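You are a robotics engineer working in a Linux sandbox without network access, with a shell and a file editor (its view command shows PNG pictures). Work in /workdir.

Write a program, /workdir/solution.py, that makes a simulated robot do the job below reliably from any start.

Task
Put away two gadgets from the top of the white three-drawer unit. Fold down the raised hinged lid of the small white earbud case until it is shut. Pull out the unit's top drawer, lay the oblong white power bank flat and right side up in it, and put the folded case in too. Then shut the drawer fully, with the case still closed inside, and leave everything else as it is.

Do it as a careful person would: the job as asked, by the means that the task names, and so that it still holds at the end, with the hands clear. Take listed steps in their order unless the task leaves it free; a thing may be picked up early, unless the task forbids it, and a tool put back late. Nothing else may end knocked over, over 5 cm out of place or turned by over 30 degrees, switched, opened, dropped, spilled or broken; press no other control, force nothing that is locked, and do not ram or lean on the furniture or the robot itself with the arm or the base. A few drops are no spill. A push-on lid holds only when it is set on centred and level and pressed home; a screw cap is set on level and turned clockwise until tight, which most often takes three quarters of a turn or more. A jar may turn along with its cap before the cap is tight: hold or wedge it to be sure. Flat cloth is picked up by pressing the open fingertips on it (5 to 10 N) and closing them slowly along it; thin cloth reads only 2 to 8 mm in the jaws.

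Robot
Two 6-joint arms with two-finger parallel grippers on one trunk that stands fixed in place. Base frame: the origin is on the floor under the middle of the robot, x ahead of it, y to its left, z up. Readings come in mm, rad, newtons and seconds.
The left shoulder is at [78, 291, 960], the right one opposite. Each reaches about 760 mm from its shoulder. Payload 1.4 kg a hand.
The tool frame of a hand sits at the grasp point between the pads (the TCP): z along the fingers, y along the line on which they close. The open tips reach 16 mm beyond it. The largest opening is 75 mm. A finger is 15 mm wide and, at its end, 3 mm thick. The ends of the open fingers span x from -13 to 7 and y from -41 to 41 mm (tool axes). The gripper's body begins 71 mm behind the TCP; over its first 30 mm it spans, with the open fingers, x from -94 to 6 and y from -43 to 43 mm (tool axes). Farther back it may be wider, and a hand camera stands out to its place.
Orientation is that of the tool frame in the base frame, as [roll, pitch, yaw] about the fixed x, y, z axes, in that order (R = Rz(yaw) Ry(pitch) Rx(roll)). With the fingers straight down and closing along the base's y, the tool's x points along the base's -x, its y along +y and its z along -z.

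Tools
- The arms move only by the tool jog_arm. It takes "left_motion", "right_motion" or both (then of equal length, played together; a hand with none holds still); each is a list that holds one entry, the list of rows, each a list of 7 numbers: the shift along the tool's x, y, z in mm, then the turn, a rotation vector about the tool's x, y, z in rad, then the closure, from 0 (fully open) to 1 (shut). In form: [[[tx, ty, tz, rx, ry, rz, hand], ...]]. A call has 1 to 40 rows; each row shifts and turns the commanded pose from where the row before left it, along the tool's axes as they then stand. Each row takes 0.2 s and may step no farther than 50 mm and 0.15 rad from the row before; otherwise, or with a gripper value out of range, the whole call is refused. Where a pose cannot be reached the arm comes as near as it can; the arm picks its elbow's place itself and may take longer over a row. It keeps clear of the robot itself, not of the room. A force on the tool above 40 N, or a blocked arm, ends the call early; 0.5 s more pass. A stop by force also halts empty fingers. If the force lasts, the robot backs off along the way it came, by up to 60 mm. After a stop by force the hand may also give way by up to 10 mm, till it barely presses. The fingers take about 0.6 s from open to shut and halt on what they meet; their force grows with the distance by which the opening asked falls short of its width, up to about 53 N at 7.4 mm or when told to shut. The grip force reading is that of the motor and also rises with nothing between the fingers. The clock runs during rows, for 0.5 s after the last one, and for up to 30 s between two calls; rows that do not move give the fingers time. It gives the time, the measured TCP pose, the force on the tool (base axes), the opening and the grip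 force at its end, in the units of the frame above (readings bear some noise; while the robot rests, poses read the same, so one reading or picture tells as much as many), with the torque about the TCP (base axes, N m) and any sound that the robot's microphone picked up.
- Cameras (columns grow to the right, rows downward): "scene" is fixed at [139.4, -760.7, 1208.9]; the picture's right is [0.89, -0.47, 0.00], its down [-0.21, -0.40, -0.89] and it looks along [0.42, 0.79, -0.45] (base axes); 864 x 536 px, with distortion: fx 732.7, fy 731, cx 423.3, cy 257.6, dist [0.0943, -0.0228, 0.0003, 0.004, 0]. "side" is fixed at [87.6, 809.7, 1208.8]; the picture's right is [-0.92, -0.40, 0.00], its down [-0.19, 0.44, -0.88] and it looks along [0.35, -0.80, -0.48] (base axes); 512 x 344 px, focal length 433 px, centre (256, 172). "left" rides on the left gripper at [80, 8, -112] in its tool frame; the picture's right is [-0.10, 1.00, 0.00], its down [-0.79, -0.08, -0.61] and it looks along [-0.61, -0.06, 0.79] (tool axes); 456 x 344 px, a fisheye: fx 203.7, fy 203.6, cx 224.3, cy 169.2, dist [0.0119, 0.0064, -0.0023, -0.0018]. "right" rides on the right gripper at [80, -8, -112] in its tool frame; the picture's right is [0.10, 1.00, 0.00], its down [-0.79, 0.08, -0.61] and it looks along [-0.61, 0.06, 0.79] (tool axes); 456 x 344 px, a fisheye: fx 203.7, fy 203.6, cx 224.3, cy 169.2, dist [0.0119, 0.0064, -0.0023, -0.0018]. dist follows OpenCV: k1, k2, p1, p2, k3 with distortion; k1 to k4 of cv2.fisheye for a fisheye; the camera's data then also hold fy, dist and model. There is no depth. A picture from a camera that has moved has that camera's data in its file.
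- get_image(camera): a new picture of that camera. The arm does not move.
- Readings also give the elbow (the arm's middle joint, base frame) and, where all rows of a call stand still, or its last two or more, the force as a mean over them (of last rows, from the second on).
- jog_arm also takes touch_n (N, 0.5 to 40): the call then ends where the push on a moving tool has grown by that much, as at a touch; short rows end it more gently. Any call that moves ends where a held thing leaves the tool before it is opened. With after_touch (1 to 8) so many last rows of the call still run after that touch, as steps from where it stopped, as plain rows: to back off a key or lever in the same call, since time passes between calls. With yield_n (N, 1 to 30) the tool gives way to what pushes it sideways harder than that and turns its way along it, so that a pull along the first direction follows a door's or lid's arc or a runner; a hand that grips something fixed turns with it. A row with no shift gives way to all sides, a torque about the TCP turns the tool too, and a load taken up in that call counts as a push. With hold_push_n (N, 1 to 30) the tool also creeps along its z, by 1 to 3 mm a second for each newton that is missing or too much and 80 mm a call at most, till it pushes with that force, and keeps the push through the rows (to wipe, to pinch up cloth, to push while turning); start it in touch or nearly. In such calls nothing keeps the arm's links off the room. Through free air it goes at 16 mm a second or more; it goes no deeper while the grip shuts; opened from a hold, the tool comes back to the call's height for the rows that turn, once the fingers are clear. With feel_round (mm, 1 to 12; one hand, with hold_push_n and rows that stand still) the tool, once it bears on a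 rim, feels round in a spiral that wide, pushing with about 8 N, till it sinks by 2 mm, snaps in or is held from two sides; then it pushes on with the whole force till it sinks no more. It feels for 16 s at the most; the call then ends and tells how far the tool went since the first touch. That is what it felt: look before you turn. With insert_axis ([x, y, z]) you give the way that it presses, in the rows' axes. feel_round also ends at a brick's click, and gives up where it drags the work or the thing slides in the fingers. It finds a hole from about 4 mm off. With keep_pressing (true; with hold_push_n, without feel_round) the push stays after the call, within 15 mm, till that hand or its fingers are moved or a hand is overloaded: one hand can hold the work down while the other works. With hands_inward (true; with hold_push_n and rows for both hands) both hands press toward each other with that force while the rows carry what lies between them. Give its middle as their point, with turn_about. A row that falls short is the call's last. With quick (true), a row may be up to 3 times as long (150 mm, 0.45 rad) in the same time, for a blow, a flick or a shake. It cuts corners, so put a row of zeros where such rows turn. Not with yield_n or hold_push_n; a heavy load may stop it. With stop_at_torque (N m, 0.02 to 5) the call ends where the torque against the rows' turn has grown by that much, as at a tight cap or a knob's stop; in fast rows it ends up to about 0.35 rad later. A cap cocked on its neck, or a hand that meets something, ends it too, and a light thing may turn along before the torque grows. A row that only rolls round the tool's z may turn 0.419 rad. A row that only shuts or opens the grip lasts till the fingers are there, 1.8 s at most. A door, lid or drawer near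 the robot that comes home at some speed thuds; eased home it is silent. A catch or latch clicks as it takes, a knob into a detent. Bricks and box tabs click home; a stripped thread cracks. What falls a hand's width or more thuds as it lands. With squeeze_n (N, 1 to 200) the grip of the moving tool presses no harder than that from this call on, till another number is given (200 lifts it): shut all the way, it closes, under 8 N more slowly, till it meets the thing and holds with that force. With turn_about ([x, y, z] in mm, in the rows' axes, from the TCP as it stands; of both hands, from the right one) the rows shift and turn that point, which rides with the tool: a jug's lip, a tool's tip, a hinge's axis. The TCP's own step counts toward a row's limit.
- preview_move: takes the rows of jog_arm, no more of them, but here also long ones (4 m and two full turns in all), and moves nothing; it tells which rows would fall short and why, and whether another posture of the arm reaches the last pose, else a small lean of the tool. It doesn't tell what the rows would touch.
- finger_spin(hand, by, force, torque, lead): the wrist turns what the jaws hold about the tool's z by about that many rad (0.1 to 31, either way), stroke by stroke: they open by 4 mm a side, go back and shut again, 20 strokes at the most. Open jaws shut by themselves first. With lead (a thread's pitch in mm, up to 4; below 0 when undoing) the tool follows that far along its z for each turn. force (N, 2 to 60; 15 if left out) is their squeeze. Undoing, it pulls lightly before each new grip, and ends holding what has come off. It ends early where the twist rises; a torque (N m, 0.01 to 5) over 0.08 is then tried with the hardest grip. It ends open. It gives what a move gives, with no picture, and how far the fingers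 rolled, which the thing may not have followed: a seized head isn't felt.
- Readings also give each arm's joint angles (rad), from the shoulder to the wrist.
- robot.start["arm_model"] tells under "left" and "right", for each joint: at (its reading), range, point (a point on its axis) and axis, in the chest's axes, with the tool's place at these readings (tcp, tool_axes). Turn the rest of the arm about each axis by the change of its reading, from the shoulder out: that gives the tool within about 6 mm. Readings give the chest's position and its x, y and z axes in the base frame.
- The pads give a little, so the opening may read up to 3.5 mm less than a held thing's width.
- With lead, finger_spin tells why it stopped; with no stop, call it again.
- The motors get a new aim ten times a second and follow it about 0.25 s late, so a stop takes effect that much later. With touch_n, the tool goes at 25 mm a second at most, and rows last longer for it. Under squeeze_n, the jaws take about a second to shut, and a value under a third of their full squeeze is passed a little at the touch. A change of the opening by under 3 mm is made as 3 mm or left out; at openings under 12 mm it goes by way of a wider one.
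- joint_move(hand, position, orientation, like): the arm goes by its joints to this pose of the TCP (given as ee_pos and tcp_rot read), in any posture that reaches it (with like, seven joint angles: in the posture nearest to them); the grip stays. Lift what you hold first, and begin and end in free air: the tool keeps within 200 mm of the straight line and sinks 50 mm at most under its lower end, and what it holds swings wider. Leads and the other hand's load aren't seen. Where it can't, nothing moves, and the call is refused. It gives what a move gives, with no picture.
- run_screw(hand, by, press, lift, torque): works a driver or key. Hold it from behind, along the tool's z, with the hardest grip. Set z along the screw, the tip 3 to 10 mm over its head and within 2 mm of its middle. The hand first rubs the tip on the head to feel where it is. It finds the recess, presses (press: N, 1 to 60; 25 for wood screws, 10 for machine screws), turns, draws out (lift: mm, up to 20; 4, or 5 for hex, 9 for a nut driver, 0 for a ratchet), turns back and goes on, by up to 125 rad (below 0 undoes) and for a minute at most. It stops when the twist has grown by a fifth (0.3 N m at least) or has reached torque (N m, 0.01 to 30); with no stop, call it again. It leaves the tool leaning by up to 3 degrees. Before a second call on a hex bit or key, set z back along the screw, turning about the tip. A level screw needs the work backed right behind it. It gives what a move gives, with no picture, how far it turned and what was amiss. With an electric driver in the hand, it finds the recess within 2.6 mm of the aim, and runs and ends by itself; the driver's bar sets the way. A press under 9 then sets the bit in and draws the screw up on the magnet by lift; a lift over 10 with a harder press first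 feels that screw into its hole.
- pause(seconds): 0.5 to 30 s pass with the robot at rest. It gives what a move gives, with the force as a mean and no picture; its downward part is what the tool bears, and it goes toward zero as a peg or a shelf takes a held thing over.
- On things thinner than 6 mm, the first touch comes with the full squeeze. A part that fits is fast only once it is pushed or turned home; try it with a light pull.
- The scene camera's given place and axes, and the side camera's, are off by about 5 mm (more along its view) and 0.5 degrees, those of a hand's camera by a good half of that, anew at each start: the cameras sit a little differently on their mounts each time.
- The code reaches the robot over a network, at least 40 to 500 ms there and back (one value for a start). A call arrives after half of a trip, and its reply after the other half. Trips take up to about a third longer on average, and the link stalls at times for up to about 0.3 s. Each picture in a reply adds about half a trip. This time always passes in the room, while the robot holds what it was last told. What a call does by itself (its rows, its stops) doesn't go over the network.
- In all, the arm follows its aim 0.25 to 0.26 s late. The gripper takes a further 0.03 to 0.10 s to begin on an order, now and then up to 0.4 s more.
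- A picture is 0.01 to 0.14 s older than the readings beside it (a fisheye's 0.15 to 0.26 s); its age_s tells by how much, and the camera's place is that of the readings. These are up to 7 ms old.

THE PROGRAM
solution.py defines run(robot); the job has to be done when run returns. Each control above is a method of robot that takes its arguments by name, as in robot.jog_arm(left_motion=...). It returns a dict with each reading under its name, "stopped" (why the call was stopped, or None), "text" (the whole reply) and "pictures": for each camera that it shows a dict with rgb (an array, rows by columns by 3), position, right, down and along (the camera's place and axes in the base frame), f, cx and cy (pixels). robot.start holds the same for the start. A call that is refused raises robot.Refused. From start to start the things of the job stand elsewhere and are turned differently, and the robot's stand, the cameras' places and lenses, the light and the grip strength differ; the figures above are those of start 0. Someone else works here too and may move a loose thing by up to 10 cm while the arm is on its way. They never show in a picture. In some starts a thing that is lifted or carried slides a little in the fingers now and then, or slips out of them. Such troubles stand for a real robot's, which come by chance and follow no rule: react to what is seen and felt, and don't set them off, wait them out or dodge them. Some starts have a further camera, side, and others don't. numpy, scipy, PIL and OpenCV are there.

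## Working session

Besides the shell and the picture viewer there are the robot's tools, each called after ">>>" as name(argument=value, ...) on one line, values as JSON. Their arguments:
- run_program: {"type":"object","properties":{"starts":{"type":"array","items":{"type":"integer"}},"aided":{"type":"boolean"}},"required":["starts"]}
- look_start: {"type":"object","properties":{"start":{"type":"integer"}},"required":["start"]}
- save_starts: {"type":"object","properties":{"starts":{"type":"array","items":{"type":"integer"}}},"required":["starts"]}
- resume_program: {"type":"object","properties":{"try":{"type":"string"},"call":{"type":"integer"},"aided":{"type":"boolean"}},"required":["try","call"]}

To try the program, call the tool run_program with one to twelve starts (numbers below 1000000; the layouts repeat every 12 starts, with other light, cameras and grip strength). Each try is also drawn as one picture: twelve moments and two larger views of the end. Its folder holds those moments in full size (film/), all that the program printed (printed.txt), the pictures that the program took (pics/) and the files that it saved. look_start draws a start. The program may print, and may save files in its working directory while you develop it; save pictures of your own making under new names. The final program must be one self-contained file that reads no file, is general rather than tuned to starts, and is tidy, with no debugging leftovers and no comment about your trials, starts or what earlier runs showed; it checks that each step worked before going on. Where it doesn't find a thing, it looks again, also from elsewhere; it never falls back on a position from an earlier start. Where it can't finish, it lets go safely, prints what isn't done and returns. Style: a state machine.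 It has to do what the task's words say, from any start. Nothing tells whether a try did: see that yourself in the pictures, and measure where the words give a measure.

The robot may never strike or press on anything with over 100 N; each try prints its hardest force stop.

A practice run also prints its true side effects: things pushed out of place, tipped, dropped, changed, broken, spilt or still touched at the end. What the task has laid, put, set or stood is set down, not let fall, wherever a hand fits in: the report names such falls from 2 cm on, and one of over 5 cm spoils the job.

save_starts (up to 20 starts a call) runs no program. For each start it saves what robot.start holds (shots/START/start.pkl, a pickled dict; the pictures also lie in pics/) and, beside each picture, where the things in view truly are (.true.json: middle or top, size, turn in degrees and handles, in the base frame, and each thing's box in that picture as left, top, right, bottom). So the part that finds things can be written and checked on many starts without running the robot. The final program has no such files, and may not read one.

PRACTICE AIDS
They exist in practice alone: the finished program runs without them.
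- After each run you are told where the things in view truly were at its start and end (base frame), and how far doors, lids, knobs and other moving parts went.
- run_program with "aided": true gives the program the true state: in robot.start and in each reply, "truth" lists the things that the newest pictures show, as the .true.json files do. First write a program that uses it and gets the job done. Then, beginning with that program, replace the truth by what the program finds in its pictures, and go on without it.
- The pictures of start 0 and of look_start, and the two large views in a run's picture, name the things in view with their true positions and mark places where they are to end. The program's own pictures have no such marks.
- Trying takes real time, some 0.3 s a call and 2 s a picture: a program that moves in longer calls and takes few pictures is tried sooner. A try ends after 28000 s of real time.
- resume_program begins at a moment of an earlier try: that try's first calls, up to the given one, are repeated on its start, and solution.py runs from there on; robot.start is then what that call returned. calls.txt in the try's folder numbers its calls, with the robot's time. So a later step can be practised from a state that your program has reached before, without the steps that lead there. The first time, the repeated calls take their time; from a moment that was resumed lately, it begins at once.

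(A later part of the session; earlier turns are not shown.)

```bash
cd /workdir; cat src/d_arm.py src/f_plan.py
```

```text
# ---------------------------------------------------------------- arms

JOINTS = [0, 1, 3, 4, 5, 6]
FRICTION = np.array([4, 11, 10, 10, 6, 5]) / 1000       # a joint comes to rest about so far short of its aim
STRAIGHT = np.array([0, 0, 0.58, 0, 0, 0])              # a nearly straight elbow does not hold its place
FOLDED = np.array([0.6, -0.2, 2.35, 0.55, 1.57, 0])     # drawn in, so that it sweeps little room as it turns aside
PARKED = np.r_[-0.2, FOLDED[1:]]
FLEX = np.r_[[1.5] * 3, [rad(0.3)] * 3]                 # error of the tool that differs from look to look


class Arm:
    """One arm: its kinematics, the errors of its readings as the camera shows them, and its moves."""

    def __init__(self, robot, name):
        self.robot, self.name, self.side = robot, name, 1 if name == 'left' else -1
        start, model = robot.start, robot.start['arm_model'][name]
        chest = pose(start['chest position'], np.array(start['chest axes'], float).T)
        self.zero, self.limits = np.array(model['at'])[JOINTS], np.array(model['range'])[JOINTS]
        self.points = carry(chest, np.array(model['point'])[JOINTS])
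        self.axes = normed(np.array(model['axis'])[JOINTS] @ chest[:3, :3].T)
        self.tool = chest @ pose(model['tcp'], Rotation.from_matrix(np.array(model['tool_axes']).T).as_matrix())
        tool = pose(start[name + '_ee_pos'], Rotation.from_euler('xyz', start[name + '_tcp_rot']).as_matrix())
        self.given_mount = inverse(tool) @ View(start['pictures'][name]).pose
        self.base = pose()                              # the robot's base in the unit's frame
        self.errors = np.zeros(15)                      # joint offsets, shift of the base, flex at the tool
        self.spread = variances(rad([1.5, 2.5, 3, 4, 4, 3]), [14] * 3, FLEX)
        self.mount_errors = np.zeros(6), variances([2.5] * 3, [rad(0.3)] * 3)
        self.last_look = None                           # the tool's pose at the last look that fitted
        self.lags = np.array([-FRICTION, FRICTION])     # of each joint after a move down or up
        self.heading = np.zeros(6)
        self.closure = 0.0
        self.adrift = False                             # a row fell short, so the commanded pose is in doubt
        self.read(start)
        self.aim = self.angles.copy()                   # joint angles of the commanded pose

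    def read(self, reply):
        self.reply = reply
        self.angles = np.array(reply[self.name + '_joint angles'])[JOINTS]
        self.opening = reply[self.name + '_opening']

    # kinematics

    def chain(self, angles, errors=None):
        """The tool's pose, a point on each joint's axis, and the axes."""
        errors = self.errors if errors is None else errors
        spins = turn((angles + errors[:6] - self.zero)[..., None] * self.axes)
        frame, points, axes = np.broadcast_to(shifted(self.base, errors[6:9]), angles.shape[:-1] + (4, 4)), [], []
        for k, (point, axis) in enumerate(zip(self.points, self.axes)):
            points.append(frame[..., :3, :3] @ point + frame[..., :3, 3])
            axes.append(frame[..., :3, :3] @ axis)
            frame = frame @ pose(point - spins[..., k, :, :] @ point, spins[..., k, :, :])
        return frame @ self.tool @ nudge(errors[9:15]), np.stack(points, -2), np.stack(axes, -2)

    @property
    def pose(self):
        return self.chain(self.angles)[0]

    @property
    def parked(self):
        return np.abs(self.angles - PARKED).max() < 0.2

    @property
    def mount(self):
        return self.given_mount @ nudge(self.mount_errors[0])

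    def drawn_in(self, poses, inward, up):
        """Poses moved level toward the shoulder, and up."""
        way = normed((carry(self.base, self.points[1]) - poses[..., :3, 3]) * (1, 1, 0))
        return shifted(poses, way * inward + Z * up)

    def within_reach(self, goal):
        """The pose, drawn in as far as the joints need it."""
        poses = self.drawn_in(goal, np.arange(0, 201, 10)[:, None], 0)
        return poses[np.argmax(self.solve(poses)[1] > 0.02)]

    def solve(self, goals, seed=None):
        """Joint angles for tool poses, and the room that each leaves to the joints' limits (below 0: out of reach)."""
        seed = np.array([0.5, 1.0, 1.3, 0.3, 1.57, 0.0]) if seed is None else seed
        angles = np.broadcast_to(seed, (len(goals), 6)).copy()
        active, miss = np.arange(len(goals)), np.zeros(len(goals))
        for _ in range(25):
            tool, points, axes = self.chain(angles[active])
            place, goal = tool[:, :3, 3], goals[active]
            error = np.hstack([goal[:, :3, 3] - place, 200 * turn_vector(goal[:, :3, :3] @ tool[:, :3, :3].mT)])
            slopes = np.concatenate([np.cross(axes, place[:, None] - points), 200 * axes], -1)
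            step = np.linalg.solve(slopes @ slopes.mT + 20 * np.eye(6), slopes @ error[..., None])[..., 0]
            step /= np.maximum(1, np.abs(step).max(1, keepdims=True) / 0.4)
            angles[active], miss[active] = np.clip(angles[active] + step, *self.limits.T), norm(error)
            active = active[miss[active] > 0.2]
            if not len(active):
                break
        room = np.minimum(angles - self.limits[:, 0] - STRAIGHT, self.limits[:, 1] - angles).min(1)
        return angles, np.where(miss < 1, room, -1)

    def spheres(self, angles, opening):
        """Balls that cover the hand, but for its fingertips, and the forearm."""
        hand = [(x, 8 * self.side, -119, radius, 0) for x, radius in ((88, 21), (45, 9), (15, 9))]
        hand += [(-44, 0, -122, 36, 0), (-44, 0, -175, 34, 0)]
        for s in (-1, 1):
            hand += [(-3, s * 7, -30, 10, s), (-3, s * 12, -58, 11, s), (-45, s * 5, -42, 8, s),
                     (-85, s * 11, -66, 12, s), (-80, s * 30, -86, 15, 0), (-8, s * 30, -86, 15, 0)]
        hand = np.array(hand, float)                    # place, radius, and the finger that it moves with
        tool, points, axes = self.chain(angles)
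        elbow, wrist, motor = points[..., 2, :], points[..., 3, :], points[..., 4, :]
        rise = np.cross(normed(wrist - elbow), axes[..., 2, :])
        outward = axes[..., 4, :] * np.sign(dot(axes[..., 4, :], motor - points[..., 5, :]))[..., None]
        arm = [motor + 24 * outward, wrist]
        arm += [elbow + (wrist - elbow) * k + rise * 50 * (1 - k) for k in (0.25, 0.5, 0.75)]
        centres = carry(tool, hand[:, :3] + np.multiply.outer(opening, np.outer(hand[:, 4], Y / 2)))
        return np.concatenate([centres, np.stack(arm, -2)], -2), np.r_[hand[:, 3], 46, 42, 36, 36, 36]

    def clearance(self, angles, opening, boxes):
        centres, radii = self.spheres(angles, opening)
        boxes = [*boxes, Box(*PLATFORM, shifted(self.base, self.errors[6:9]))]
        return np.min([(box.distance(centres) - radii).min(-1) for box in boxes], 0)

    def strain(self, poses, opening, boxes, margin=25.0):
        """A cost for tool poses, which grows near the joints' limits and near the boxes."""
        angles, room = self.solve(poses.reshape(-1, 4, 4))
        clearance = self.clearance(angles.reshape(poses.shape[:-2] + (6,)), opening, boxes)
        return crowding(room.reshape(clearance.shape), 0.04, 0.3) + crowding(clearance, 0.3 * margin, margin)

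    def shaft(self, low, opening, boxes):
        """The cost, the foot and the head of a roomy upright line that leads from beside a pose to the safe height."""
        asides = grid(np.arange(-70, 51, 10), np.arange(-60, 61, 15), [0]).T
        lines = shifted(low, asides + np.linspace(0, SAFE_Z - low[2, 3], 9)[:, None, None] * Z)
        cost = self.strain(lines, opening, boxes).max(0)
        best = np.argmin(np.minimum(cost, 20) + norm(asides) / 40)
        return cost[best], *lines[[0, -1], best]

    # moves

    def jog(self, aims, **options):
        """Command the joint angles one after the other, as rows of tool steps."""
        frames = self.chain(np.vstack([self.aim, aims]), 0 * self.errors)[0]
        rows = []
        for a, b in zip(frames, frames[1:]):
            whole = inverse(a) @ b
            count = int(max(norm(whole[:3, 3]) / 45, norm(turn_vector(whole[:3, :3])) / 0.14)) + 1
            way = between(a, b, np.linspace(0, 1, count + 1))
            rows += [[*step[:3, 3].tolist(), *turn_vector(step[:3, :3]).tolist(), self.closure]
                     for step in inverse(way[:-1]) @ way[1:]]
        for first in range(0, len(rows), 40):
            self.read(self.robot.jog_arm(**{self.name + '_motion': [rows[first:first + 40]]}, **options))
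            self.adrift |= any('out of reach' in key for key in self.reply)
            if self.reply['stopped']:
                self.aim = self.angles.copy()
                raise Trouble(f'the {self.name} arm was stopped: {self.reply["stopped"]}')
        self.aim = np.array(aims[-1])

    def follow(self, path, free=True):
        """Pass through joint angles, each aimed beyond by what friction will hold back."""
        if free and self.adrift:
            self.anchor()
        aims, last = [], self.angles
        for angles in path:
            self.heading = np.where(np.abs(angles - last) > 0.0015, np.sign(angles - last), self.heading)
            last = np.where(np.abs(angles - last) > 0.0015, angles, last)
            aims.append(angles + self.lags.mean(0) + self.heading * np.diff(self.lags, axis=0)[0] / 2)
        start = self.angles
        self.jog(np.clip(aims, *self.limits.T))
        if free and not self.adrift and self.angles[2] > STRAIGHT[2] + 0.1:
            for k in np.flatnonzero((self.angles - start) * self.heading > 0.004):
                row = int(self.heading[k] > 0)
                self.lags[row, k] += 0.35 * np.clip(self.aim[k] - self.angles[k] - self.lags[row, k], -0.012, 0.012)

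    def track(self, goals, step):
        """Joint angles along straight lines through tool poses, about a step (mm) apart and slower at the ends."""
        goals = np.array([self.pose, *goals])
        lengths = [max(norm(b[:3, 3] - a[:3, 3]), 250 * norm(turn_vector(a[:3, :3].T @ b[:3, :3])), 0.1)
                   for a, b in zip(goals, goals[1:])]
        marks = np.r_[0, np.cumsum(lengths)]
        places = np.interp(eased(marks[-1] / step) * marks[-1], marks, np.arange(len(goals)))
        poses = [between(goals[k], goals[k + 1], [s - k])[0] for s in places for k in [min(int(s), len(goals) - 2)]]
        angles, room = self.solve(np.array(poses), self.angles)
        if room.min() < -0.25:
            raise Trouble(f'the {self.name} arm cannot reach along the way')
        return angles

    def glide(self, *goals, step=12.0, free=True):
        self.follow(self.track(goals, step), free)

    def anchor(self):
        """Command the pose that the arm is at, in the robot's own terms."""
        reply, self.aim, self.adrift = self.reply, self.angles.copy(), False
        self.read(self.robot.joint_move(hand=self.name, position=list(reply[self.name + '_ee_pos']),
                                        orientation=list(reply[self.name + '_tcp_rot']),
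                                        like=list(reply[self.name + '_joint angles'])))

    def swing(self, angles):
        """Go to joint angles by turning the joints evenly."""
        way = angles - self.angles
        if np.abs(way).max() > 0.03:
            self.follow(self.angles + np.outer(eased(np.abs(way * (1.5, 1.5, 1.3, 1, 1, 0.8)).max() / 0.11), way))

    def swing_to(self, goal):
        self.swing(self.solve(self.within_reach(goal)[None])[0][0])

    def miss(self, goal):
        return carry(self.pose, FINGERTIP) - carry(goal, FINGERTIP)

    def enter(self, goal, back, tolerance):
        """Come to a pose in a straight line from so far back; try again, aimed off by the miss, if it misses."""
        aim = goal
        for _ in range(3):
            if self.adrift:
                self.anchor()
            self.glide(shifted(aim, back), aim, step=6, free=False)
            if norm(self.miss(goal)) < tolerance:
                return
            aim = shifted(aim, -np.clip(0.6 * self.miss(goal), -4, 4))
            self.glide(shifted(self.pose, 1.3 * back), step=8, free=False)
        raise Trouble(f'the {self.name} hand does not get to its place')

    def press(self, way, behind, limit):
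        """Creep on till something holds the hand back by so many mm, and tell whether it did."""
        start, stride = self.pose, 3.5
        step = self.solve(shifted(start, way * stride)[None], self.angles)[0][0] - self.angles
        for asked in np.arange(stride, limit + stride, stride):
            self.jog(np.clip(self.aim + np.outer((0.25, 0.5, 0.75, 1), step), *self.limits.T))
            if asked - dot(carry(self.pose, FINGERTIP) - carry(start, FINGERTIP), way) > behind:
                return True
        return False

    def relax(self):
        """Stop pushing on whatever the hand touches."""
        aim = self.angles + self.lags.mean(0)
        self.jog([(self.aim + aim) / 2, aim])

    def grip(self, opening, **options):
        self.closure = float(np.clip(1 - opening / FULL_OPENING, 0, 1))
        self.jog([self.aim] * 2, **options)

    def rest(self):
        for _ in range(4):
            before = self.pose
            self.read(self.robot.pause(seconds=0.5))
            if norm(self.miss(before)) < 1.5:
                return


def crowding(room, least, ample):
    """A cost that is nil with ample room and infinite with too little."""
    return np.where(room > least, 4 * np.maximum(1 - room / ample, 0) ** 2, np.inf)


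def eased(steps):
    """Shares of a way, in about so many even steps, that start and end slowly."""
    even = max(int(np.ceil(steps - 1.6)), 0)
    sizes = np.r_[0.4, np.ones(even), 0.6, 0.3, 0.1]
    return np.cumsum(sizes) / sizes.sum()


# ---------------------------------------------------------------- plans

def hand_axes(yaw, lean, cant=0.0):
    """With no yaw the fingers close along y, lean toward +x and cant toward +y."""
    return about(Z, yaw) @ about(X, cant) @ about(Y, -np.asarray(lean)) @ DOWN


def tip_poses(points, axes):
    return pose(points - axes @ FINGERTIP, axes)


def cheapest(options, what):
    """The plan of least cost among (cost, plan) pairs."""
    cost, plan = min(options, key=lambda option: option[0], default=(np.inf, None))
    if not np.isfinite(cost):
        raise OutOfReach(f'no arm can {what}')
    return plan


def lid_stroke(case, axes, angles):
    """Tool poses that draw the lid along: first the fingers' edge bears on its rim, then the tips on its face."""
    axes = case.frame[:3, :3].T @ axes
    lean = np.arctan2(axes[..., 0, 2], -axes[..., 2, 2])
    poses = []
    for angle in angles:
        over_rim = np.clip((angle + lean - np.pi / 2) / 0.2 + 0.5, 0, 1)[..., None]
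        on_lid = carry(lid_frame(angle), (-CASE[0], 0, LID_THICKNESS)) + (1 - over_rim) * 14 * lid_frame(angle)[:3, 0]
        on_finger = np.array([7.0, 0.0, 16.0]) - over_rim * 14 * Z
        poses.append(case.frame @ pose(on_lid - (axes @ on_finger[..., None])[..., 0], axes))
    return np.array(poses)


def plan_fold(arms, case, boxes):
    """The arm, the hand's axes and the way behind the lid."""
    yaw, lean = grid(rad(np.arange(-180, 180, 15)), rad(np.arange(0, 56, 5)))
    axes, options = hand_axes(case.yaw + yaw, lean), []
    stroke = lid_stroke(case, axes, [case.lid, 0])
    stroke[0, :, :3, 3] += 10 * case.frame[:3, 0] + 6 * Z
    for arm in arms:
        cost = arm.strain(stroke, FOLD_OPENING, boxes).sum(0) + 6 * np.sin(yaw) ** 2 + lean ** 2
        options.append((cost.min(), (arm, axes[cost.argmin()])))
    return cheapest(options, 'reach behind the lid')


def plan_stroke(arms, start, ends):
    """The arm that moves the drawer, the hand's first and last pose, and where the drawer ends."""
    lean, cant = grid(rad(np.arange(-20, 46, 5)), rad(np.arange(-10, 36, 5)))
    change = np.subtract.outer(lean, lean) ** 2 + np.subtract.outer(cant, cant) ** 2
    options = []
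    for arm, side, handhold in product(arms, (-1, 1), HANDHOLDS):
        def strain(slide):
            poses = pose(handhold - X * slide, hand_axes(side * np.pi / 2, lean, -side * cant))
            cost = arm.strain(np.array([poses, poses @ pose(-Z * 40), poses @ pose(-Z * 80)]), 0, []).max(0)
            cost += arm.strain(poses, BAR_OPENING, unit_boxes(slide), 6)
            return poses, cost + lean ** 2 + (cant ** 2 if handhold is BAR else 5 + 30 * cant ** 2)

        first, first_cost = strain(start)
        for rank, end in enumerate(ends if np.isfinite(first_cost).any() else ()):
            last, last_cost = strain(end)
            cost = np.add.outer(first_cost, last_cost) + 5 * change + rank
            i, k = np.unravel_index(cost.argmin(), cost.shape)
            options.append((cost[i, k], (arm, first[i], last[k], end)))
    return cheapest(options, 'move the drawer')


@dataclass
class Grasp:
    arm: Arm
    approach: np.ndarray    # the tool's pose in the gadget's frame before the fingers close
    hold: np.ndarray        # the same once the pads have squared the gadget
    width: float
    opening: float

    @property
    def holds(self):
        return abs(self.arm.opening - self.width + 1) < 5


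def gap_to(boxes, points):
    """The least distance from each set of points to any of the boxes."""
    return np.min([np.full(points.shape[:-1], np.inf), *(box.distance(points) for box in boxes)], (0, -1))


def span(width, skew):
    """The opening at which the fingers meet a gadget that lies askew between them."""
    return width / np.cos(skew) + 15 * np.abs(np.tan(skew))


def fingertips(poses, opening):
    """Points on the outside of the fingers, first those at their very ends."""
    points = np.array([(x, y, z) for x, z in ((7, 16), (-6, 16), (7, 0), (-17, 0)) for y in (-3, 3)], float)
    return carry(poses, points + np.multiply.outer(opening, np.sign(points) * Y / 2))


def rank_grasps(arms, gadget, slide, others):
    """The best grasps that can be reached, each with its cost."""
    options = []
    for arm, quarter in product(arms, range(4)):
        width, length = gadget.size[1 - quarter % 2], gadget.size[quarter % 2]
        skews = rad(np.arange(-42, 43, 6) if gadget.in_drawer else np.arange(-24, 25, 6))
        skews = skews[span(width, skews) < FULL_OPENING - 12]
        if not len(skews):
            continue
        alongs = np.array([-0.2] if gadget.face_down else [-0.15, 0, 0.15]) * length
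        skew, lean, along = grid(skews, rad(np.arange(-25, 56, 5)), alongs)
        opening = np.minimum(np.maximum(span(width, skew) + 18, width + 28), FULL_OPENING)
        points = np.outer(along + 4 * np.tan(lean), about(Z, quarter * np.pi / 2) @ X) + max(gadget.size[2] - 19, 3) * Z
        approaches, holds = (tip_poses(points, hand_axes(quarter * np.pi / 2 + off, lean)) for off in (skew, 0 * skew))
        poses = gadget.frame @ approaches
        cost = crowding(gap_to(others, fingertips(poses, opening)), 4, 15)
        lifted = shifted(poses, Z * (HIGH_HOVER if gadget.in_drawer else 45))
        cost += arm.strain(np.array([poses, lifted]), opening, unit_boxes(slide) + others).max(0)
        cost += 1.5 * np.abs(poses[:, 0, 1]) + (skew / rad(15)) ** 2 + lean ** 2 + (6 * along / length) ** 2
        ranks = np.argsort(cost)[:np.isfinite(cost).sum()]
        best_of_each_lean = ranks[np.sort(np.unique(lean[ranks], return_index=True)[1])]
        options += [(cost[k], Grasp(arm, approaches[k], holds[k], width, opening[k])) for k in best_of_each_lean[:3]]
    return sorted(options, key=lambda option: option[0])[:9]


def plan_lay(grasp, gadget, slide, others):
    """The cost and the gadget's frame at the best place on the drawer's floor."""
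    tilts = rad((-26, 26) if gadget.on_edge else [0])       # leant over so far, it settles flat as the fingers open
    xs, ys = -slide / 2 + np.arange(-24, 25, 12), np.arange(-120, 121, 20)
    x, y, yaw, tilt = grid(xs, ys, rad(np.arange(0, 360, 15)), tilts)
    frames = pose(np.c_[x, y, FLOOR_Z + np.abs(np.sin(tilt)) * gadget.size[0] / 2], about(Z, yaw) @ about(Y, tilt))
    corners = carry(frames, gadget.corners)
    gap = np.min([-corners[..., 0], corners[..., 0] + slide - TUB_X, INNER_HALF - np.abs(corners[..., 1])], (0, 2))
    cost = crowding(np.minimum(gap, gap_to(others, corners)), 20, 55)
    cost += 0.3 * np.abs((yaw - gadget.yaw + np.pi) % (2 * np.pi) - np.pi) + np.abs(y - gadget.frame[1, 3]) / 200
    if all(box.frame[2, 3] > SLAB_Z for box in others):     # the middle, which both arms reach, is left to the other
        cost += 8 * np.maximum(1 - np.abs(y - 10) / 130, 0)
    cost += 16 * (norm(frames[:, :3, 3] - gadget.frame[:3, 3]) < 70)      # a fallen one is laid afresh, at a new place
    boxes, goals = unit_boxes(slide) + others, frames @ grasp.hold
    cost += grasp.arm.strain(goals, grasp.opening, boxes, 35)
    best = np.argsort(cost)[:150]
    if gadget.in_drawer:
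        tool = gadget.frame @ grasp.approach
        routes = shifted(np.stack([between(tool, goal, (0.25, 0.5, 0.75, 1)) for goal in goals[best]], 1), Z * HOVER)
    else:
        routes = np.array([shifted(goals[best], Z * height) for height in np.linspace(60, CARRY_Z - FLOOR_Z, 8)])
    cost = cost[best] + 2 * grasp.arm.strain(routes, grasp.opening, boxes, 35).max(0)
    return cost.min(), frames[best[cost.argmin()]]


def plan_stow(arms, gadget, slide, others):
    """A grasp of the gadget, and the place in the drawer at which that grasp can set it down."""
    options = []
    for cost, grasp in rank_grasps(arms, gadget, slide, others):
        tool = gadget.frame @ grasp.approach
        if gadget.in_drawer:
            cost += 0.5 * grasp.arm.shaft(shifted(tool, Z * HIGH_HOVER), FULL_OPENING, unit_boxes(slide))[0]
        if np.isfinite(cost):
            more, frame = plan_lay(grasp, gadget, slide, others)
            options.append((cost + 0.5 * more, (grasp, frame)))
        if gadget.in_drawer and not gadget.on_edge:         # where there is no other place for it
            options.append((cost + 30, (grasp, tool @ inverse(grasp.hold))))
    return cheapest(options, f'take the {gadget.name} to the drawer')


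def plan_turn(grasp, slide, others):
    """Tool poses that lead the free end of the held power bank under the top, then up and over its front edge."""
    y, low_lean, high_lean = grid(np.arange(-140, 141, 20), rad(np.arange(10, 46, 5)), rad(np.arange(35, 51, 5)))
    raised = 0.8 * BANK[1] * np.maximum(np.sin(low_lean - np.arccos(-grasp.hold[2, 2])), 0)
    stations = ((-100, SLAB_Z - 25 - raised, low_lean), (-35, SLAB_Z - 25 - raised, low_lean),
                (-28, TOP_Z + 42, low_lean), (35, TOP_Z + 40, high_lean), (70, TOP_Z + 8, high_lean))
    poses = np.array([tip_poses(np.stack(np.broadcast_arrays(x, y, z), -1), hand_axes(0, lean))
                      for x, z, lean in stations])
    cost = grasp.arm.strain(poses, grasp.width, unit_boxes(slide) + others).sum(0) + np.abs(y) / 200
    cost += crowding(gap_to(others, fingertips(poses[-1], grasp.opening)), 15, 50)
    return cheapest(zip(cost, poses.swapaxes(0, 1)), 'turn the power bank over')


def ways_to_better_places(gadget, slide, others):
    """Short, free ways along which the gadget could be slid to where the arms reach well, each with its cost."""
    if gadget.in_drawer:
        places = grid(-slide / 2 + np.arange(-20, 41, 20), np.arange(-75, 76, 25), [FLOOR_Z]).T
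    else:
        places = grid(NEAR_X + np.array([0, 20, 40]), np.arange(-120, 121, 20), [TOP_Z]).T
    ways = (places - gadget.frame[:3, 3]) * (1, 1, 0)
    stages = np.multiply.outer(np.linspace(0.4, 1, 4), ways)
    gaps = gap_to(others, carry(gadget.frame, gadget.corners) + stages[:, :, None])
    askew = np.abs(normed(ways) @ gadget.frame[:3, :2]).min(1)
    cost = crowding(gaps.min(0), 2, 8) + crowding(gaps[-1], 2, 20) + crowding(norm(ways), 20, 30) + 8 * askew ** 2
    if gadget.in_drawer:
        cost += norm(ways) / 100 + np.abs(places[:, 1]) / 50
    else:
        cost += places[:, 0] * (75 + np.abs(ways[:, 1])) / 1500     # other things stand at the back
    return [(cost[k], ways[k]) for k in np.argsort(cost)[:min(np.isfinite(cost).sum(), 10)]]


@dataclass
class Drag:
    arm: Arm
    opening: float
    hook: np.ndarray        # the tool's pose in the gadget's frame, the fingertips over its rear edge
    last: np.ndarray        # the tool's pose in that same frame at the end of the way
    way: np.ndarray
    end: np.ndarray         # the gadget's frame afterwards


def rank_hooks(gadget, rear, lever, boxes):
    """The hand's opening, and for each way to lay the fingertips on the gadget: its cost, their place, the angles."""
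    reach = np.abs(rear @ gadget.frame[:3, :3]) @ gadget.size
    if gadget.in_drawer:
        opening, on_top = 0.0, np.linspace(12 - reach, -12, 3)
        ranges = np.arange(-165, 181, 15), np.arange(-20, 51, 10), np.arange(-30, 31, 5), (*on_top, 6)
    else:
        opening = FOLD_OPENING
        ranges = np.arange(-90, 91, 15), np.arange(10, 51, 5), [0], (-18, -10, -4, 3, 10)
    yaw, lean, cant, beyond = grid(*map(rad, ranges[:3]), ranges[3])
    middle, axes = carry(gadget.frame, Z * (gadget.size[2] - 6)), hand_axes(yaw, lean, cant)
    foremost = (fingertips(tip_poses(NONE, axes), opening)[:, :4] @ rear).min(1)
    tips = middle + lever + np.outer(reach / 2 + beyond - foremost, rear)
    poses = tip_poses(tips, axes)
    cost = crowding(gap_to(boxes, fingertips(poses, opening)), 2, 5) + lean ** 2 + cant ** 2
    cost -= np.maximum(beyond, -18) / 3 + 2 * np.cos(yaw - np.arctan2(rear[1], rear[0])) * (opening > 0)
    barred = gadget.in_drawer & (beyond < 0) & (lean > rad(35))         # so steep, the fingertips skid on its top
    for hook in gadget.hooks:
        step = inverse(hook) @ poses
        barred |= (norm(step[:, :3, 3]) < 25) & (norm(turn_vector(step[:, :3, :3])) < 0.4)
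    return opening, np.where(barred, np.inf, cost), tips, np.c_[yaw, lean, cant]


def plan_drag(arms, gadget, way, aside, slide, others):
    """How to slide the gadget along the way, pushing so far off its middle, to where it can be stowed."""
    across = np.abs(way @ gadget.frame[:3, :2]).argmax()
    rear = -np.sign(way @ gadget.frame[:3, across]) * gadget.frame[:3, across]
    lever = aside * gadget.size[1 - across] * np.cross(Z, rear)
    spin = np.clip(np.cross(lever, way) / (lever @ lever + 24 ** 2), -0.8, 0.8)
    end = shifted(gadget.frame @ nudge(np.r_[NONE, spin]), way - np.cross(spin, lever))
    boxes, local, options = unit_boxes(slide) + others, inverse(gadget.frame), []
    opening, costs, tips, angles = rank_hooks(gadget, rear, lever, boxes)
    hooks = tip_poses(tips, hand_axes(*angles.T))
    for arm in arms:
        best = np.argsort(costs + arm.strain(hooks, opening, boxes, 18))[:300]
        for righting in RIGHTINGS[:None if gadget.in_drawer else 1]:
            first, halfway, last = (
                tip_poses(tips[best] + share * way, hand_axes(*(angles[best] * (1 - share * righting)).T))
                for share in (0, 0.5, 1))
            stages = np.array([shifted(first, Z * 30), first, halfway, last, shifted(last, Z * 16)])
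            cost = costs[best] + arm.strain(stages, opening, boxes, 18).max(0) + righting.sum() / 2
            k = cost.argmin()
            if gadget.in_drawer and np.isfinite(cost[k]):
                cost += arm.shaft(shifted(first[k], Z * 55), opening, boxes)[0]
            options.append((cost[k], Drag(arm, opening, local @ first[k], local @ last[k], way, end)))
    drag = cheapest(options, f'reach behind the {gadget.name}')
    plan_stow(arms, replace(gadget, frame=end), slide, others)
    return drag


def plan_shift(arms, gadget, slide, others):
    """The best drag that brings the gadget within reach."""
    choices = product(ways_to_better_places(gadget, slide, others), (0, -0.3, 0.3))
    for (_, way), aside in sorted(choices, key=lambda choice: choice[0][0] + 6 * abs(choice[1])):
        with suppress(OutOfReach):
            return plan_drag(arms, gadget, way, aside, slide, others)
    raise OutOfReach(f'no arm can move the {gadget.name} to a better place')
```

```bash
cd /workdir; head -130 runs/055_start9/log.txt | cut -c1-220; echo ------; tail -22 runs/055_start10/log.txt | cut -c1-220
```

```text
FIND_UNIT #0 t=0
   !! 1 4.7 thud None
SURVEY #2 t=8.2
 look#5 right share 0.74 n 459 d [ 6.1 -3.4 -1.6] [2.3 1.6 0.2] slide 11.5 true 12.0
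   seen bank 31/4 [ 63.7  50.5 699.7] -3 0 true [ 64.1  50.3 700. ] -4 0 
   seen case 50/7 [ 47.1 -69.1 699. ] -5 98 true [ 46.8 -68.9 700. ] -4 0 100.0
FOLD_LID #7 t=12.3
  plan right [ 83.7 -72.  768.3] yaw -5 lean 45 cant 0
 look#10 right share 0.75 n 52 d [-3.1  3.9 -0.8] [-0.8  0.3 -0.1] slide 11.5 true 12.0
   seen case 14/0 [ 45.5 -70.9 699.7] -4 102 true [ 46.8 -68.9 700. ] -4 0 100.0
 look#14 right share 0.73 n 48 d [0.6 0.4 0.6] [ 0.1 -0.  -0.1] slide 11.5 true 12.0
   seen case 19/0 [ 45.9 -69.9 699.6] -5 109 true [ 46.8 -68.9 700. ] -4 0 100.0
  entered #15 t=36.7 miss [-0.5 -0.3 -0.3] F [-4.0, -1.1, 2.1] op 18.1 q3 0.90
   !! 16 41.7 thud None
  pressed True #17 t=43.2 [ 43.  -66.1 726.7] F [-1.2, -1.0, 3.8] op 18.1 q3 1.41
SURVEY #19 t=46.8
 look#23 right share 0.85 n 231 d [ 2.8 -1.3 -0.5] [ 0.4 -0.3  0.4] slide 11.6 true 12.0
   seen bank 34/0 [ 63.9  50.4 699.7] -3 0 true [ 64.1  50.3 700. ] -4 0 
   seen case 54/4 [ 45.4 -67.8 700.6] -4 0 true [ 44.8 -67.8 700. ] -4 0 -0.0
OPEN_DRAWER #25 t=52.4
  plan left [-47.2  10.  584.6] yaw -90 lean 0 cant 20 -> [-255.6   10.   584.6] yaw -90 lean -5 cant 15 220
 look#31 left share 0.90 n 235 d [-2.2 -2.5  3.6] [ 1.5 -3.7 -4.2] slide 12.0 true 12.0
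 look#35 left share 0.78 n 135 d [-1.8  5.8 -0.5] [ 0.5 -0.1 -0.2] slide 11.7 true 12.0
 look#38 left share 0.78 n 138 d [-0.8  0.8 -0.4] [ 0.1 -0.1  0.1] slide 12.1 true 12.0
  entered #39 t=94.4 miss [-0.7  0.   1.3] F [-4.1, 3.1, 3.6] op 24.4 q3 0.87
  gripped #40 t=96.8 [-42.1  13.2 570.9] F [-4.3, 3.5, 2.7] op 9.7 q3 0.85
  pressed False #44 t=107.6 [-247.2   11.8  573.1] F [3.3, -1.9, -2.3] op 9.5 q3 1.59
 look#49 left share 0.89 n 70 d [ 1.1  3.8 -1.3] [-0.3  0.3 -0.2] slide 214.2 true 211.8
SURVEY #51 t=119.2
 look#54 left share 0.95 n 87 d [-1.7 -0.9  3.3] [-0.  -0.6  0.5] slide 211.9 true 211.8
   seen bank 24/0 [ 63.6  50.5 699.6] -3 0 true [ 64.1  50.3 700. ] -4 0 
   seen case 32/0 [ 46.1 -70.6 699.4] -4 0 true [ 44.8 -67.8 700. ] -4 0 -0.0
PICK #56 t=124.4
  plan left [ 61.2  54.6 716.7] yaw -75 lean 45 cant -0 -> [-107.1  -95.7  481.1] yaw -75 lean 45 cant 0
 look#59 left share 0.77 n 83 d [ 0.  -2.2  0.7] [ 0.1  0.4 -0.6] slide 211.9 true 211.8
   seen bank 24/0 [ 64.   47.8 699.6] -3 0 true [ 64.1  50.3 700. ] -4 0 
 look#63 left share 0.68 n 71 d [0.1 0.4 0.4] [-0.2 -0.   0.1] slide 211.8 true 211.8
   seen bank 18/0 [ 63.3  44.2 699.7] -3 0 true [ 64.1  50.3 700. ] -4 0 
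  entered #64 t=143.6 miss [ 0.1 -0.2  0.6] F [-6.0, 1.9, 3.0] op 64.3 q3 0.83
  gripped #65 t=145.9 [ 66.4  38.2 704.1] F [2.6, -0.6, 1.5] op 34.8 q3 0.81
LAY #65 t=145.9
 look#68 left share 0.71 n 70 d [-0.  -0.2  0.1] [-0.1  0.  -0.1] slide 212.0 true 211.8
   held [ 58.2  44.3 731.9] 15 op 34.8 true [ 57.4  56.7 731. ] 14 2 
INJECT drop power bank [-82.3 154.2 739.2]
   !! 70 154.9 thud None
  gripped #72 t=158.5 [-79.3 149.2 744.7] F [2.7, -0.5, -1.8] op 0.0 q3 1.96
 look#75 left share 0.45 n 42 d [ 3.3  0.3 -1.6] [-0.  -0.1  0.2] slide 212.5 true 212.0
>>> LAY: the power bank has slipped out of the fingers
RECOVER #75 t=164.5
SURVEY #79 t=170.6
 look#82 left share 0.88 n 108 d [ 0.2 -2.5  1.6] [ 0.1 -0.5  0.1] slide 210.9 true 212.0
   UNSEEN bank 0/0 [ 94.3  13.5 700.6] -70 0 true [ 37. 115. 464.] -76 0 
   seen bank 41/9 [ 36.2 114.1 463.9] -77 0 true [ 37. 115. 464.] -76 0 
   seen case 33/0 [ 45.9 -69.5 699.9] -5 0 true [ 44.8 -67.8 700. ] -4 0 -0.0
PICK #84 t=175.8
OPEN_WIDER #84 t=175.8
  plan left [-246.5   10.   584.6] yaw -90 lean -10 cant 20 -> [-270.6   10.   584.6] yaw -90 lean -10 cant 15 235.0
 look#88 left share 0.86 n 81 d [ 1.6 -0.1 -1.1] [-0.   0.5 -0.2] slide 214.0 true 212.0
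 look#91 left share 0.97 n 60 d [0.1 0.6 0. ] [0.  0.1 0.1] slide 213.9 true 212.0
  entered #92 t=199.8 miss [ 0.6 -1.6 -1.1] F [-2.3, 2.5, 4.0] op 22.9 q3 1.46
  gripped #93 t=201.9 [-243.5   13.3  569.8] F [-0.5, -2.6, -0.3] op 9.2 q3 1.45
  pressed False #97 t=208.5 [-265.3   12.1  570.1] F [4.4, -2.7, -5.8] op 9.1 q3 1.49
 look#102 left share 0.98 n 54 d [-0.2  0.5 -0.7] [-0.   0.  -0.1] slide 231.7 true 228.6
SURVEY #104 t=220.1
 look#107 left share 0.89 n 92 d [-1.3 -0.7  3.7] [ 0.2 -0.4  0.5] slide 229.7 true 228.6
   seen bank 46/8 [ 19.1 114.  463.9] -77 0 true [ 19.9 115.1 464. ] -76 0 
   seen case 35/0 [ 45.9 -70.6 699.4] -5 0 true [ 44.8 -67.8 700. ] -4 0 -0.0
PICK #109 t=225.7
DRAW_NEAR #109 t=225.7
  plan right [-65.3  73.6 481.1] yaw 37 lean 45 cant 0 -> [-136.7  128.   481.1] yaw 75 lean 45 cant 0
  drag left [-11.9 103.3 484.8] yaw -120 lean -20 cant 20 way [-93.9 -39.    0. ] end [-74.9  75. ] -77
 look#112 left share 0.72 n 84 d [ 1.8 -1.7 -0.4] [ 0.1  0.2 -0.3] slide 229.0 true 228.6
 look#115 left share 0.00 n 0 d [ 0.7 -0.5  0.4] [-0.1 -0.  -0. ] slide 229.0 true 228.6
   seen bank 22/4 [ 18.4 111.9 464. ] -77 0 true [ 19.9 115.1 464. ] -76 0 
  gripped #116 t=251.0 [-20.7 108.4 527.6] F [-3.7, 1.5, 3.6] op 0.0 q3 1.18
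  entered #117 t=253.9 miss [-0.  -0.3 -0.5] F [-2.6, 1.8, 4.5] op 0.0 q3 0.81
SURVEY #121 t=270.0
 look#124 left share 0.94 n 85 d [-2.  -2.2 -0.4] [-0.1 -0.1  0.2] slide 228.8 true 228.7
   seen bank 64/8 [-59.8  77.  463.6] -78 0 true [-59.5  76.9 464. ] -78 0 
   seen case 35/0 [ 45.6 -69.6 699.8] -3 0 true [ 44.8 -67.8 700. ] -4 0 -0.0
PICK #126 t=275.4
  plan right [-62.7  72.9 480.7] yaw 36 lean 45 cant -0 -> [-138.4   95.5  481.1] yaw 90 lean 45 cant 0
 look#132 right share 0.81 n 50 d [ 0.2 -2.3 -1.3] [ 0.3  0.3 -0.4] slide 228.8 true 228.7
   !! 133 302.6 None stopped in row 12 (right hand): the force on the tool passed its limit at 47 N (the readings are from after the stop); the commanded pose is now the measured one
>>> PICK: the right arm was stopped: stopped in row 12 (right hand): the force on the tool passed its limit at 47 N (the readings are from after the stop); the commanded pose is now the measured one
RECOVER #133 t=302.6
SURVEY #137 t=309.4
 look#140 right share 0.66 n 92 d [0.3 1.9 1.2] [-0.4 -0.4  0. ] slide 228.4 true 228.7
   seen bank 54/5 [-59.5  77.6 463.7] -78 0 true [-59.5  76.9 464. ] -78 0 
   seen case 50/4 [ 45.3 -68.4 700.5] -4 0 true [ 44.8 -67.8 700. ] -4 0 -0.0
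PICK #142 t=313.7
  plan right [-62.5  73.4 480.9] yaw 36 lean 45 cant -0 -> [-138.2   95.5  481.1] yaw 90 lean 45 cant 0
 look#145 right share 0.81 n 48 d [ 1.2 -2.2 -1.8] [ 0.5  0.5 -0. ] slide 228.4 true 228.7
   !! 146 328.6 None stopped in row 12 (right hand): the force on the tool passed its limit at 46 N (the readings are from after the stop); the commanded pose is now the measured one
>>> PICK: the right arm was stopped: stopped in row 12 (right hand): the force on the tool passed its limit at 46 N (the readings are from after the stop); the commanded pose is now the measured one
RECOVER #146 t=328.6
SURVEY #150 t=335.5
 look#153 right share 0.67 n 98 d [0.3 2.5 1.3] [-0.4 -0.4  0. ] slide 228.1 true 228.7
   seen bank 55/4 [-59.5  77.6 463.7] -78 0 true [-59.5  76.9 464. ] -78 0 
   seen case 52/4 [ 45.2 -68.3 700.6] -4 0 true [ 44.8 -67.8 700. ] -4 0 -0.0
PICK #155 t=339.6
  plan right [-62.4  73.4 480.8] yaw 36 lean 45 cant -0 -> [-138.1   95.5  481.1] yaw 90 lean 45 cant 0
 look#158 right share 0.83 n 48 d [ 1.2 -2.1 -1.9] [ 0.4  0.4 -0. ] slide 228.1 true 228.7
   !! 159 354.4 None stopped in row 12 (right hand): the force on the tool passed its limit at 42 N (the readings are from after the stop); the commanded pose is now the measured one
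>>> PICK: the right arm was stopped: stopped in row 12 (right hand): the force on the tool passed its limit at 42 N (the readings are from after the stop); the commanded pose is now the measured one
RECOVER #159 t=354.4
SURVEY #163 t=361.4
 look#166 right share 0.75 n 108 d [-0.1  2.1  2.2] [-0.5 -0.3 -0.1] slide 222.6 true 228.7
   seen bank 57/4 [-59.6  77.6 463.7] -78 0 true [-59.5  76.9 464. ] -78 0 
   seen case 53/6 [ 45.2 -68.2 700.6] -4 0 true [ 44.8 -67.8 700. ] -4 0 -0.0
PICK #168 t=365.8
DRAW_NEAR #168 t=365.8
  plan right [-61.7  -1.4 480.8] yaw 36 lean 45 cant -0 -> [-135.3   88.3  481.1] yaw 90 lean 45 cant 0
  drag left [-71.4 102.7 487. ] yaw 60 lean 30 cant -15 way [-11.7 -77.6   0. ] end [-71.3   0. ] -78
 look#174 left share 0.89 n 66 d [-0.2 -0.8 -0.7] [ 0.6  0.2 -0. ] slide 222.6 true 228.7
 look#177 left share 1.00 n 16 d [ 0.8 -0.5  0.3] [ 0.1  0.  -0.1] slide 222.6 true 228.7
   seen bank 26/0 [-62.   77.2 463.2] -78 0 true [-59.5  76.9 464. ] -78 0 
  gripped #178 t=399.6 [-62.4 102.6 528.2] F [-2.7, 1.4, 3.9] op 0.4 q3 1.45
  entered #179 t=402.4 miss [ 2.8 -2.8  1.6] F [-1.8, 2.4, 4.3] op 0.4 q3 1.31
SURVEY #183 t=417.2
 look#186 left share 0.84 n 89 d [ 3.2 -1.1 -1.2] [-0.6 -0.6 -0.5] slide 225.1 true 228.7
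   seen bank 59/3 [-50.6  21.3 463.6] -49 0 true [-50.9  21.2 464. ] -48 0 
   seen case 31/0 [ 45.7 -69.5 699.6] -5 0 true [ 44.8 -67.8 700. ] -4 0 -0.0
PICK #188 t=423.2
  plan right [-63.5   9.9 480.8] yaw 41 lean 45 cant 0 -> [-124.5   82.8  481.1] yaw 90 lean 45 cant 0
 look#194 right share 0.67 n 54 d [ 0.9 -0.4 -1. ] [0.2 0.2 0.1] slide 225.0 true 228.7
 look#197 right share 0.00 n 15 d [0. 0. 0.] [ 0. -0.  0.] slide 225.0 true 228.7
   seen bank 25/0 [-57.9  22.7 465.4] -49 0 true [-50.9  21.2 464. ] -48 0 
 look#201 right share 0.00 n 10 d [0. 0. 0.] [-0.  0.  0.] slide 225.0 true 228.7
   seen bank 21/0 [-54.   24.1 465.4] -49 0 true [-50.9  21.2 464. ] -48 0 
------
 look#163 right share 0.82 n 83 d [ 0.4 -0.8 -0.5] [ 0.2  0.1 -0. ] slide 210.2 true 211.0
   held [ 42.2 -71.8 734.5] -4 op 59.6 true [ 41.6 -70.6 732. ] -4 1 -0.0
 look#166 right share 0.67 n 48 d [0.6 1.2 0.3] [0.3 0.1 0.2] slide 210.2 true 211.0
   held [-104.2   38.4  743.4] 74 op 59.6 true [-102.2   35.4  740. ] 74 1 -0.0
 look#169 right share 0.00 n 5 d [ 0.7 -0.8  0. ] [ 0.1 -0.   0.1] slide 210.2 true 211.0
   held [-107.3   38.6  486.5] 75 op 59.6 true [-105.2   34.6  483. ] 76 1 0.1
  pressed True #172 t=331.2 [-98.3  47.4 470. ] F [-4.2, -3.6, 6.2] op 59.6 q3 0.84
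SURVEY #177 t=340.3
 look#180 right share 0.81 n 103 d [-0.8  2.1  0.3] [-0.5 -0.2 -0.2] slide 209.8 true 211.0
   seen bank 38/0 [-91.3 -57.8 463.5] 14 0 true [-90.9 -58.5 464. ] 14 0 
   seen case 52/3 [-98.4  40.8 464.5] 75 0 true [-97.9  40.1 464. ] 76 0 0.0
SHUT_DRAWER #182 t=344.9
  plan right [-245.4   10.   584.6] yaw 90 lean 10 cant -15 -> [-35.6  10.  584.6] yaw 90 lean 20 cant -20 0
 look#186 right share 0.90 n 82 d [ 3.4  1.  -0.1] [0.4 0.3 0.1] slide 212.8 true 211.0
 look#189 right share 0.95 n 61 d [-0.4 -0.6 -0.2] [-0.1  0.  -0.1] slide 212.7 true 211.0
  entered #190 t=362.9 miss [0.9 1.  0.2] F [-1.5, -1.4, 2.7] op 24.0 q3 1.73
  gripped #191 t=365.0 [-243.    11.5  568.9] F [-1.6, -2.6, 5.1] op 9.6 q3 1.72
  pressed True #201 t=383.5 [-24.7  16.2 563.4] F [-11.4, -3.0, 6.6] op 9.5 q3 0.70
 look#206 right share 0.73 n 136 d [-0.2 -1.8 -0.3] [-0.2 -0.1  0.1] slide 1.6 true 1.6
SURVEY #208 t=393.9
 look#211 right share 0.89 n 205 d [ 0.7  1.8 -0.1] [ 0.2 -0.1  0. ] slide 1.6 true 1.6
FINISH #211 t=398.2
```

```bash
cd /workdir; ls runs/055_start9 runs/055_start9/pics | head -60; sed -n '128,136p' runs/055_start9/calls.txt | cut -c1-400; cat dev/tail.py | head -120
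```

```text
runs/055_start9:
calls.txt
film
film.png
log.pkl
log.txt
pics
printed.txt
solution.py

runs/055_start9/pics:
000_left.json
000_left.png
000_right.json
000_right.png
000_scene.json
000_scene.png
000_side.json
000_side.png
006_right.json
006_right.png
007_scene.json
007_scene.png
008_side.json
008_side.png
012_right.json
012_right.png
017_right.json
017_right.png
029_right.json
029_right.png
030_scene.json
030_scene.png
031_side.json
031_side.png
039_left.json
039_left.png
045_left.json
045_left.png
049_left.json
049_left.png
063_left.json
063_left.png
070_left.json
070_left.png
071_scene.json
071_scene.png
072_side.json
072_side.png
076_left.json
076_left.png
081_left.json
081_left.png
087_left.json
087_left.png
096_left.json
096_left.png
104_left.json
104_left.png
105_scene.json
128 290.2 s jog_arm
129 293.8 s jog_arm
130 297.9 s jog_arm
131 299.2 s pause
132 299.4 s get_image
133 302.6 s jog_arm
134 303.8 s jog_arm
135 304.9 s jog_arm
136 308.3 s jog_arm


# ================= DEV HARNESS (logging only)
import pickle, time, traceback, builtins
np.set_printoptions(precision=1,suppress=True,linewidth=220)
LOGF=open('log.txt','w')
def log(*a): builtins.print(*a,file=LOGF,flush=True)
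def print(*a): builtins.print(*a); log('>>>',*a)
class Rec:
    def __init__(s,r): s.r=r; s.start=r.start; s.Refused=r.Refused; s.log=[]; s.T={}; s.upd(r.start); s.t=0; s.U=None
    def upd(s,r):
        for o in r.get('truth',[]):
            if 'top' not in o: s.T[o['name']]=o
    def tru(s,g):
        if s.U is None:
            if 'white unit top drawer' not in s.T: return None
            h=s.T['white unit top drawer']; R=about(Z,rad(3.5)); s.U=pose(np.array(h['handles'][0])-R@(BAR-X*h['now']),R); s.U[2,3]=0
        o=s.T.get('white power bank' if g.shape is BANK else 'earbud case')
        return o and (carry(inverse(s.U),o['centre'])-Z*(7 if g.shape is BANK else 9),round(o['yaw']+86.5),o['tilt'],s.T.get('earbud case lid',{}).get('now') if g.shape is CASE else '')
    def __getattr__(s,n):
        def f(**k):
            r=getattr(s.r,n)(**k); s.upd(r); s.t=r.get('t',s.t); s.log.append((n,k,{a:b for a,b in r.items() if a!='pictures'}))
            if any('reach' in x for x in r): log('   !! short',len(s.log),[r[x] for x in r if 'reach' in x])
            if r.get('heard') or r.get('stopped'): log('   !!',len(s.log),s.t,r.get('heard'),r.get('stopped'))
            return r
        return f
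VIEWS=[]; FITS=[]
def wrap(cls,name,after):
    old=getattr(cls,name) if isinstance(cls,type) else cls[name]
    def new(*a,**k):
        pre=a[1].pose if name=='look' else None
        out=old(*a,**k); after(out,pre,*a,**k); return out
    if isinstance(cls,type): setattr(cls,name,staticmethod(new) if isinstance(cls.__dict__[name],staticmethod) else new)
    else: cls[name]=new
def describe(T):
    R=T[:3,:3]; y=R[:,1]; yaw=np.arctan2(-y[0],y[1]); z=about(Z,-yaw)@R[:,2]
    return f'{T[:3,3]} yaw {np.degrees(yaw):.0f} lean {np.degrees(np.arcsin(z[0])):.0f} cant {np.degrees(np.arcsin(y[2])):.0f}'
wrap(globals(),'fit_edges',lambda out,pre,*a,**k:FITS.append(out))
def _look(v,before,self,arm,*a,**k):
    d=inverse(before)@arm.pose; f=max([f for f in FITS if len(f.value)==16],key=lambda f:f.merit); del FITS[:]; R=self.robot
    log(f' look#{len(R.log)} {arm.name} share {f.share:.2f} n {f.counts.sum():.0f} d',arm.pose[:3,3]-before[:3,3],np.degrees(turn_vector(d[:3,:3])),f'slide {self.slide:.1f} true',R.T.get('white unit top drawer',{}).get('now'))
    VIEWS.append(dict(call=len(R.log),cam=arm.name,pose=v.pose,lens=v.lens,slide=self.slide,mount=arm.mount,opening=arm.opening,truth=dict(R.T)))
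wrap(Eyes,'look',_look)
def _lf(vs,pre,self):
    for n,v in zip(self.fixed,vs): VIEWS.append(dict(call=len(self.robot.log),cam=n,pose=v.pose,lens=v.lens,slide=self.slide,truth=dict(self.robot.T)))
wrap(Eyes,'look_fixed',_lf)
def _bel(ok,pre,g,S,least):
    ev,b=max(S,key=lambda s:s[0]); riv=max((m for m,o in S if o.unlike(b)),default=0)
    log(f'   {"seen" if ok else "UNSEEN"} {g.name[-4:]} {ev:.0f}/{riv:.0f}',b.frame[:3,3],round(np.degrees(b.yaw)),round(np.degrees(b.lid)),*(['down']*b.face_down+[b.size]*b.standing),'true',*(JOB.robot.tru(g) or ()))
wrap(Eyes,'believe',_bel)
def mark(tag,arm,goal=None):
    r=arm.reply; log(f'  {tag} #{len(arm.robot.log)} t={r["t"]}',*(['miss',arm.miss(goal)] if goal is not None else [carry(arm.pose,FINGERTIP)]),'F',r[arm.name+'_force'],'op',arm.opening,f'q3 {arm.angles[2]:.2f}')
wrap(Arm,'enter',lambda o,p,arm,goal,*a:mark('entered',arm,goal))
wrap(Arm,'press',lambda o,p,arm,*a:mark(f'pressed {o}',arm))
wrap(Arm,'grip',lambda o,p,arm,op,**k:op==0 and mark('gripped',arm))
wrap(globals(),'plan_fold',lambda o,p,arms,case,b:log('  plan',o[0].name,describe(lid_stroke(case,o[1],[case.lid])[0])))
wrap(globals(),'plan_stroke',lambda o,*a:log('  plan',o[0].name,describe(o[1]),'->',describe(o[2]),o[3]))
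wrap(globals(),'plan_stow',lambda o,p,arms,g,*a:log('  plan',o[0].arm.name,describe(g.frame@o[0].approach),'->',describe(o[1]@o[0].hold)))
wrap(globals(),'plan_shift',lambda o,p,arms,g,*a:log('  drag',o.arm.name,describe(g.frame@o.hook),'way',o.way,'end',o.end[:2,3],round(np.degrees(np.arctan2(o.end[1,0],o.end[0,0])))))
wrap(globals(),'plan_turn',lambda o,*a:log('  turn',*[describe(p) for p in o]))
def _hold(o,p,self,*a):
    arm=self.busy; F=arm.pose@inverse(self.grasp.hold); log('   held',F[:3,3],round(np.degrees(np.arctan2(F[1,0],F[0,0]))),'op',arm.opening,'true',*(self.robot.tru(self.gadget) or ()))
wrap(Job,'check_hold',_hold)
for _s in State:
    if _s is not State.END:
        def _mk(old,name):
            def new(self):
                if self.robot.t-self.robot.start['t']>1000: raise SystemError('time limit')
                log(name,f'#{len(self.robot.log)} t={self.robot.t}'); return old(self)
            return new
        setattr(Job,_s.name.lower(),_mk(getattr(Job,_s.name.lower()),_s.name))
def run(robot):
    global JOB
    r=Rec(robot); resumed=robot.start['t']>1
    if resumed:
        st=dict(robot.start); st['pictures']={}
        for c in ('scene','left','right'): st['pictures'][c]=r.get_image(camera=c)['pictures'][c]
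        r.start=st
    JOB=Job(r); r.tru(JOB.bank)
    if resumed:
        JOB.eyes.slide=r.T['white unit top drawer']['now']
        for a in JOB.arms: a.anchor(); log('anchored',a.angles-a.aim)
    try:
        if 'inject' in globals(): inject(JOB)
        JOB.run()
    except Exception: print(traceback.format_exc())
    finally: pickle.dump(dict(start=r.start,log=r.log,views=VIEWS,U=r.U),open('log.pkl','wb'))
```

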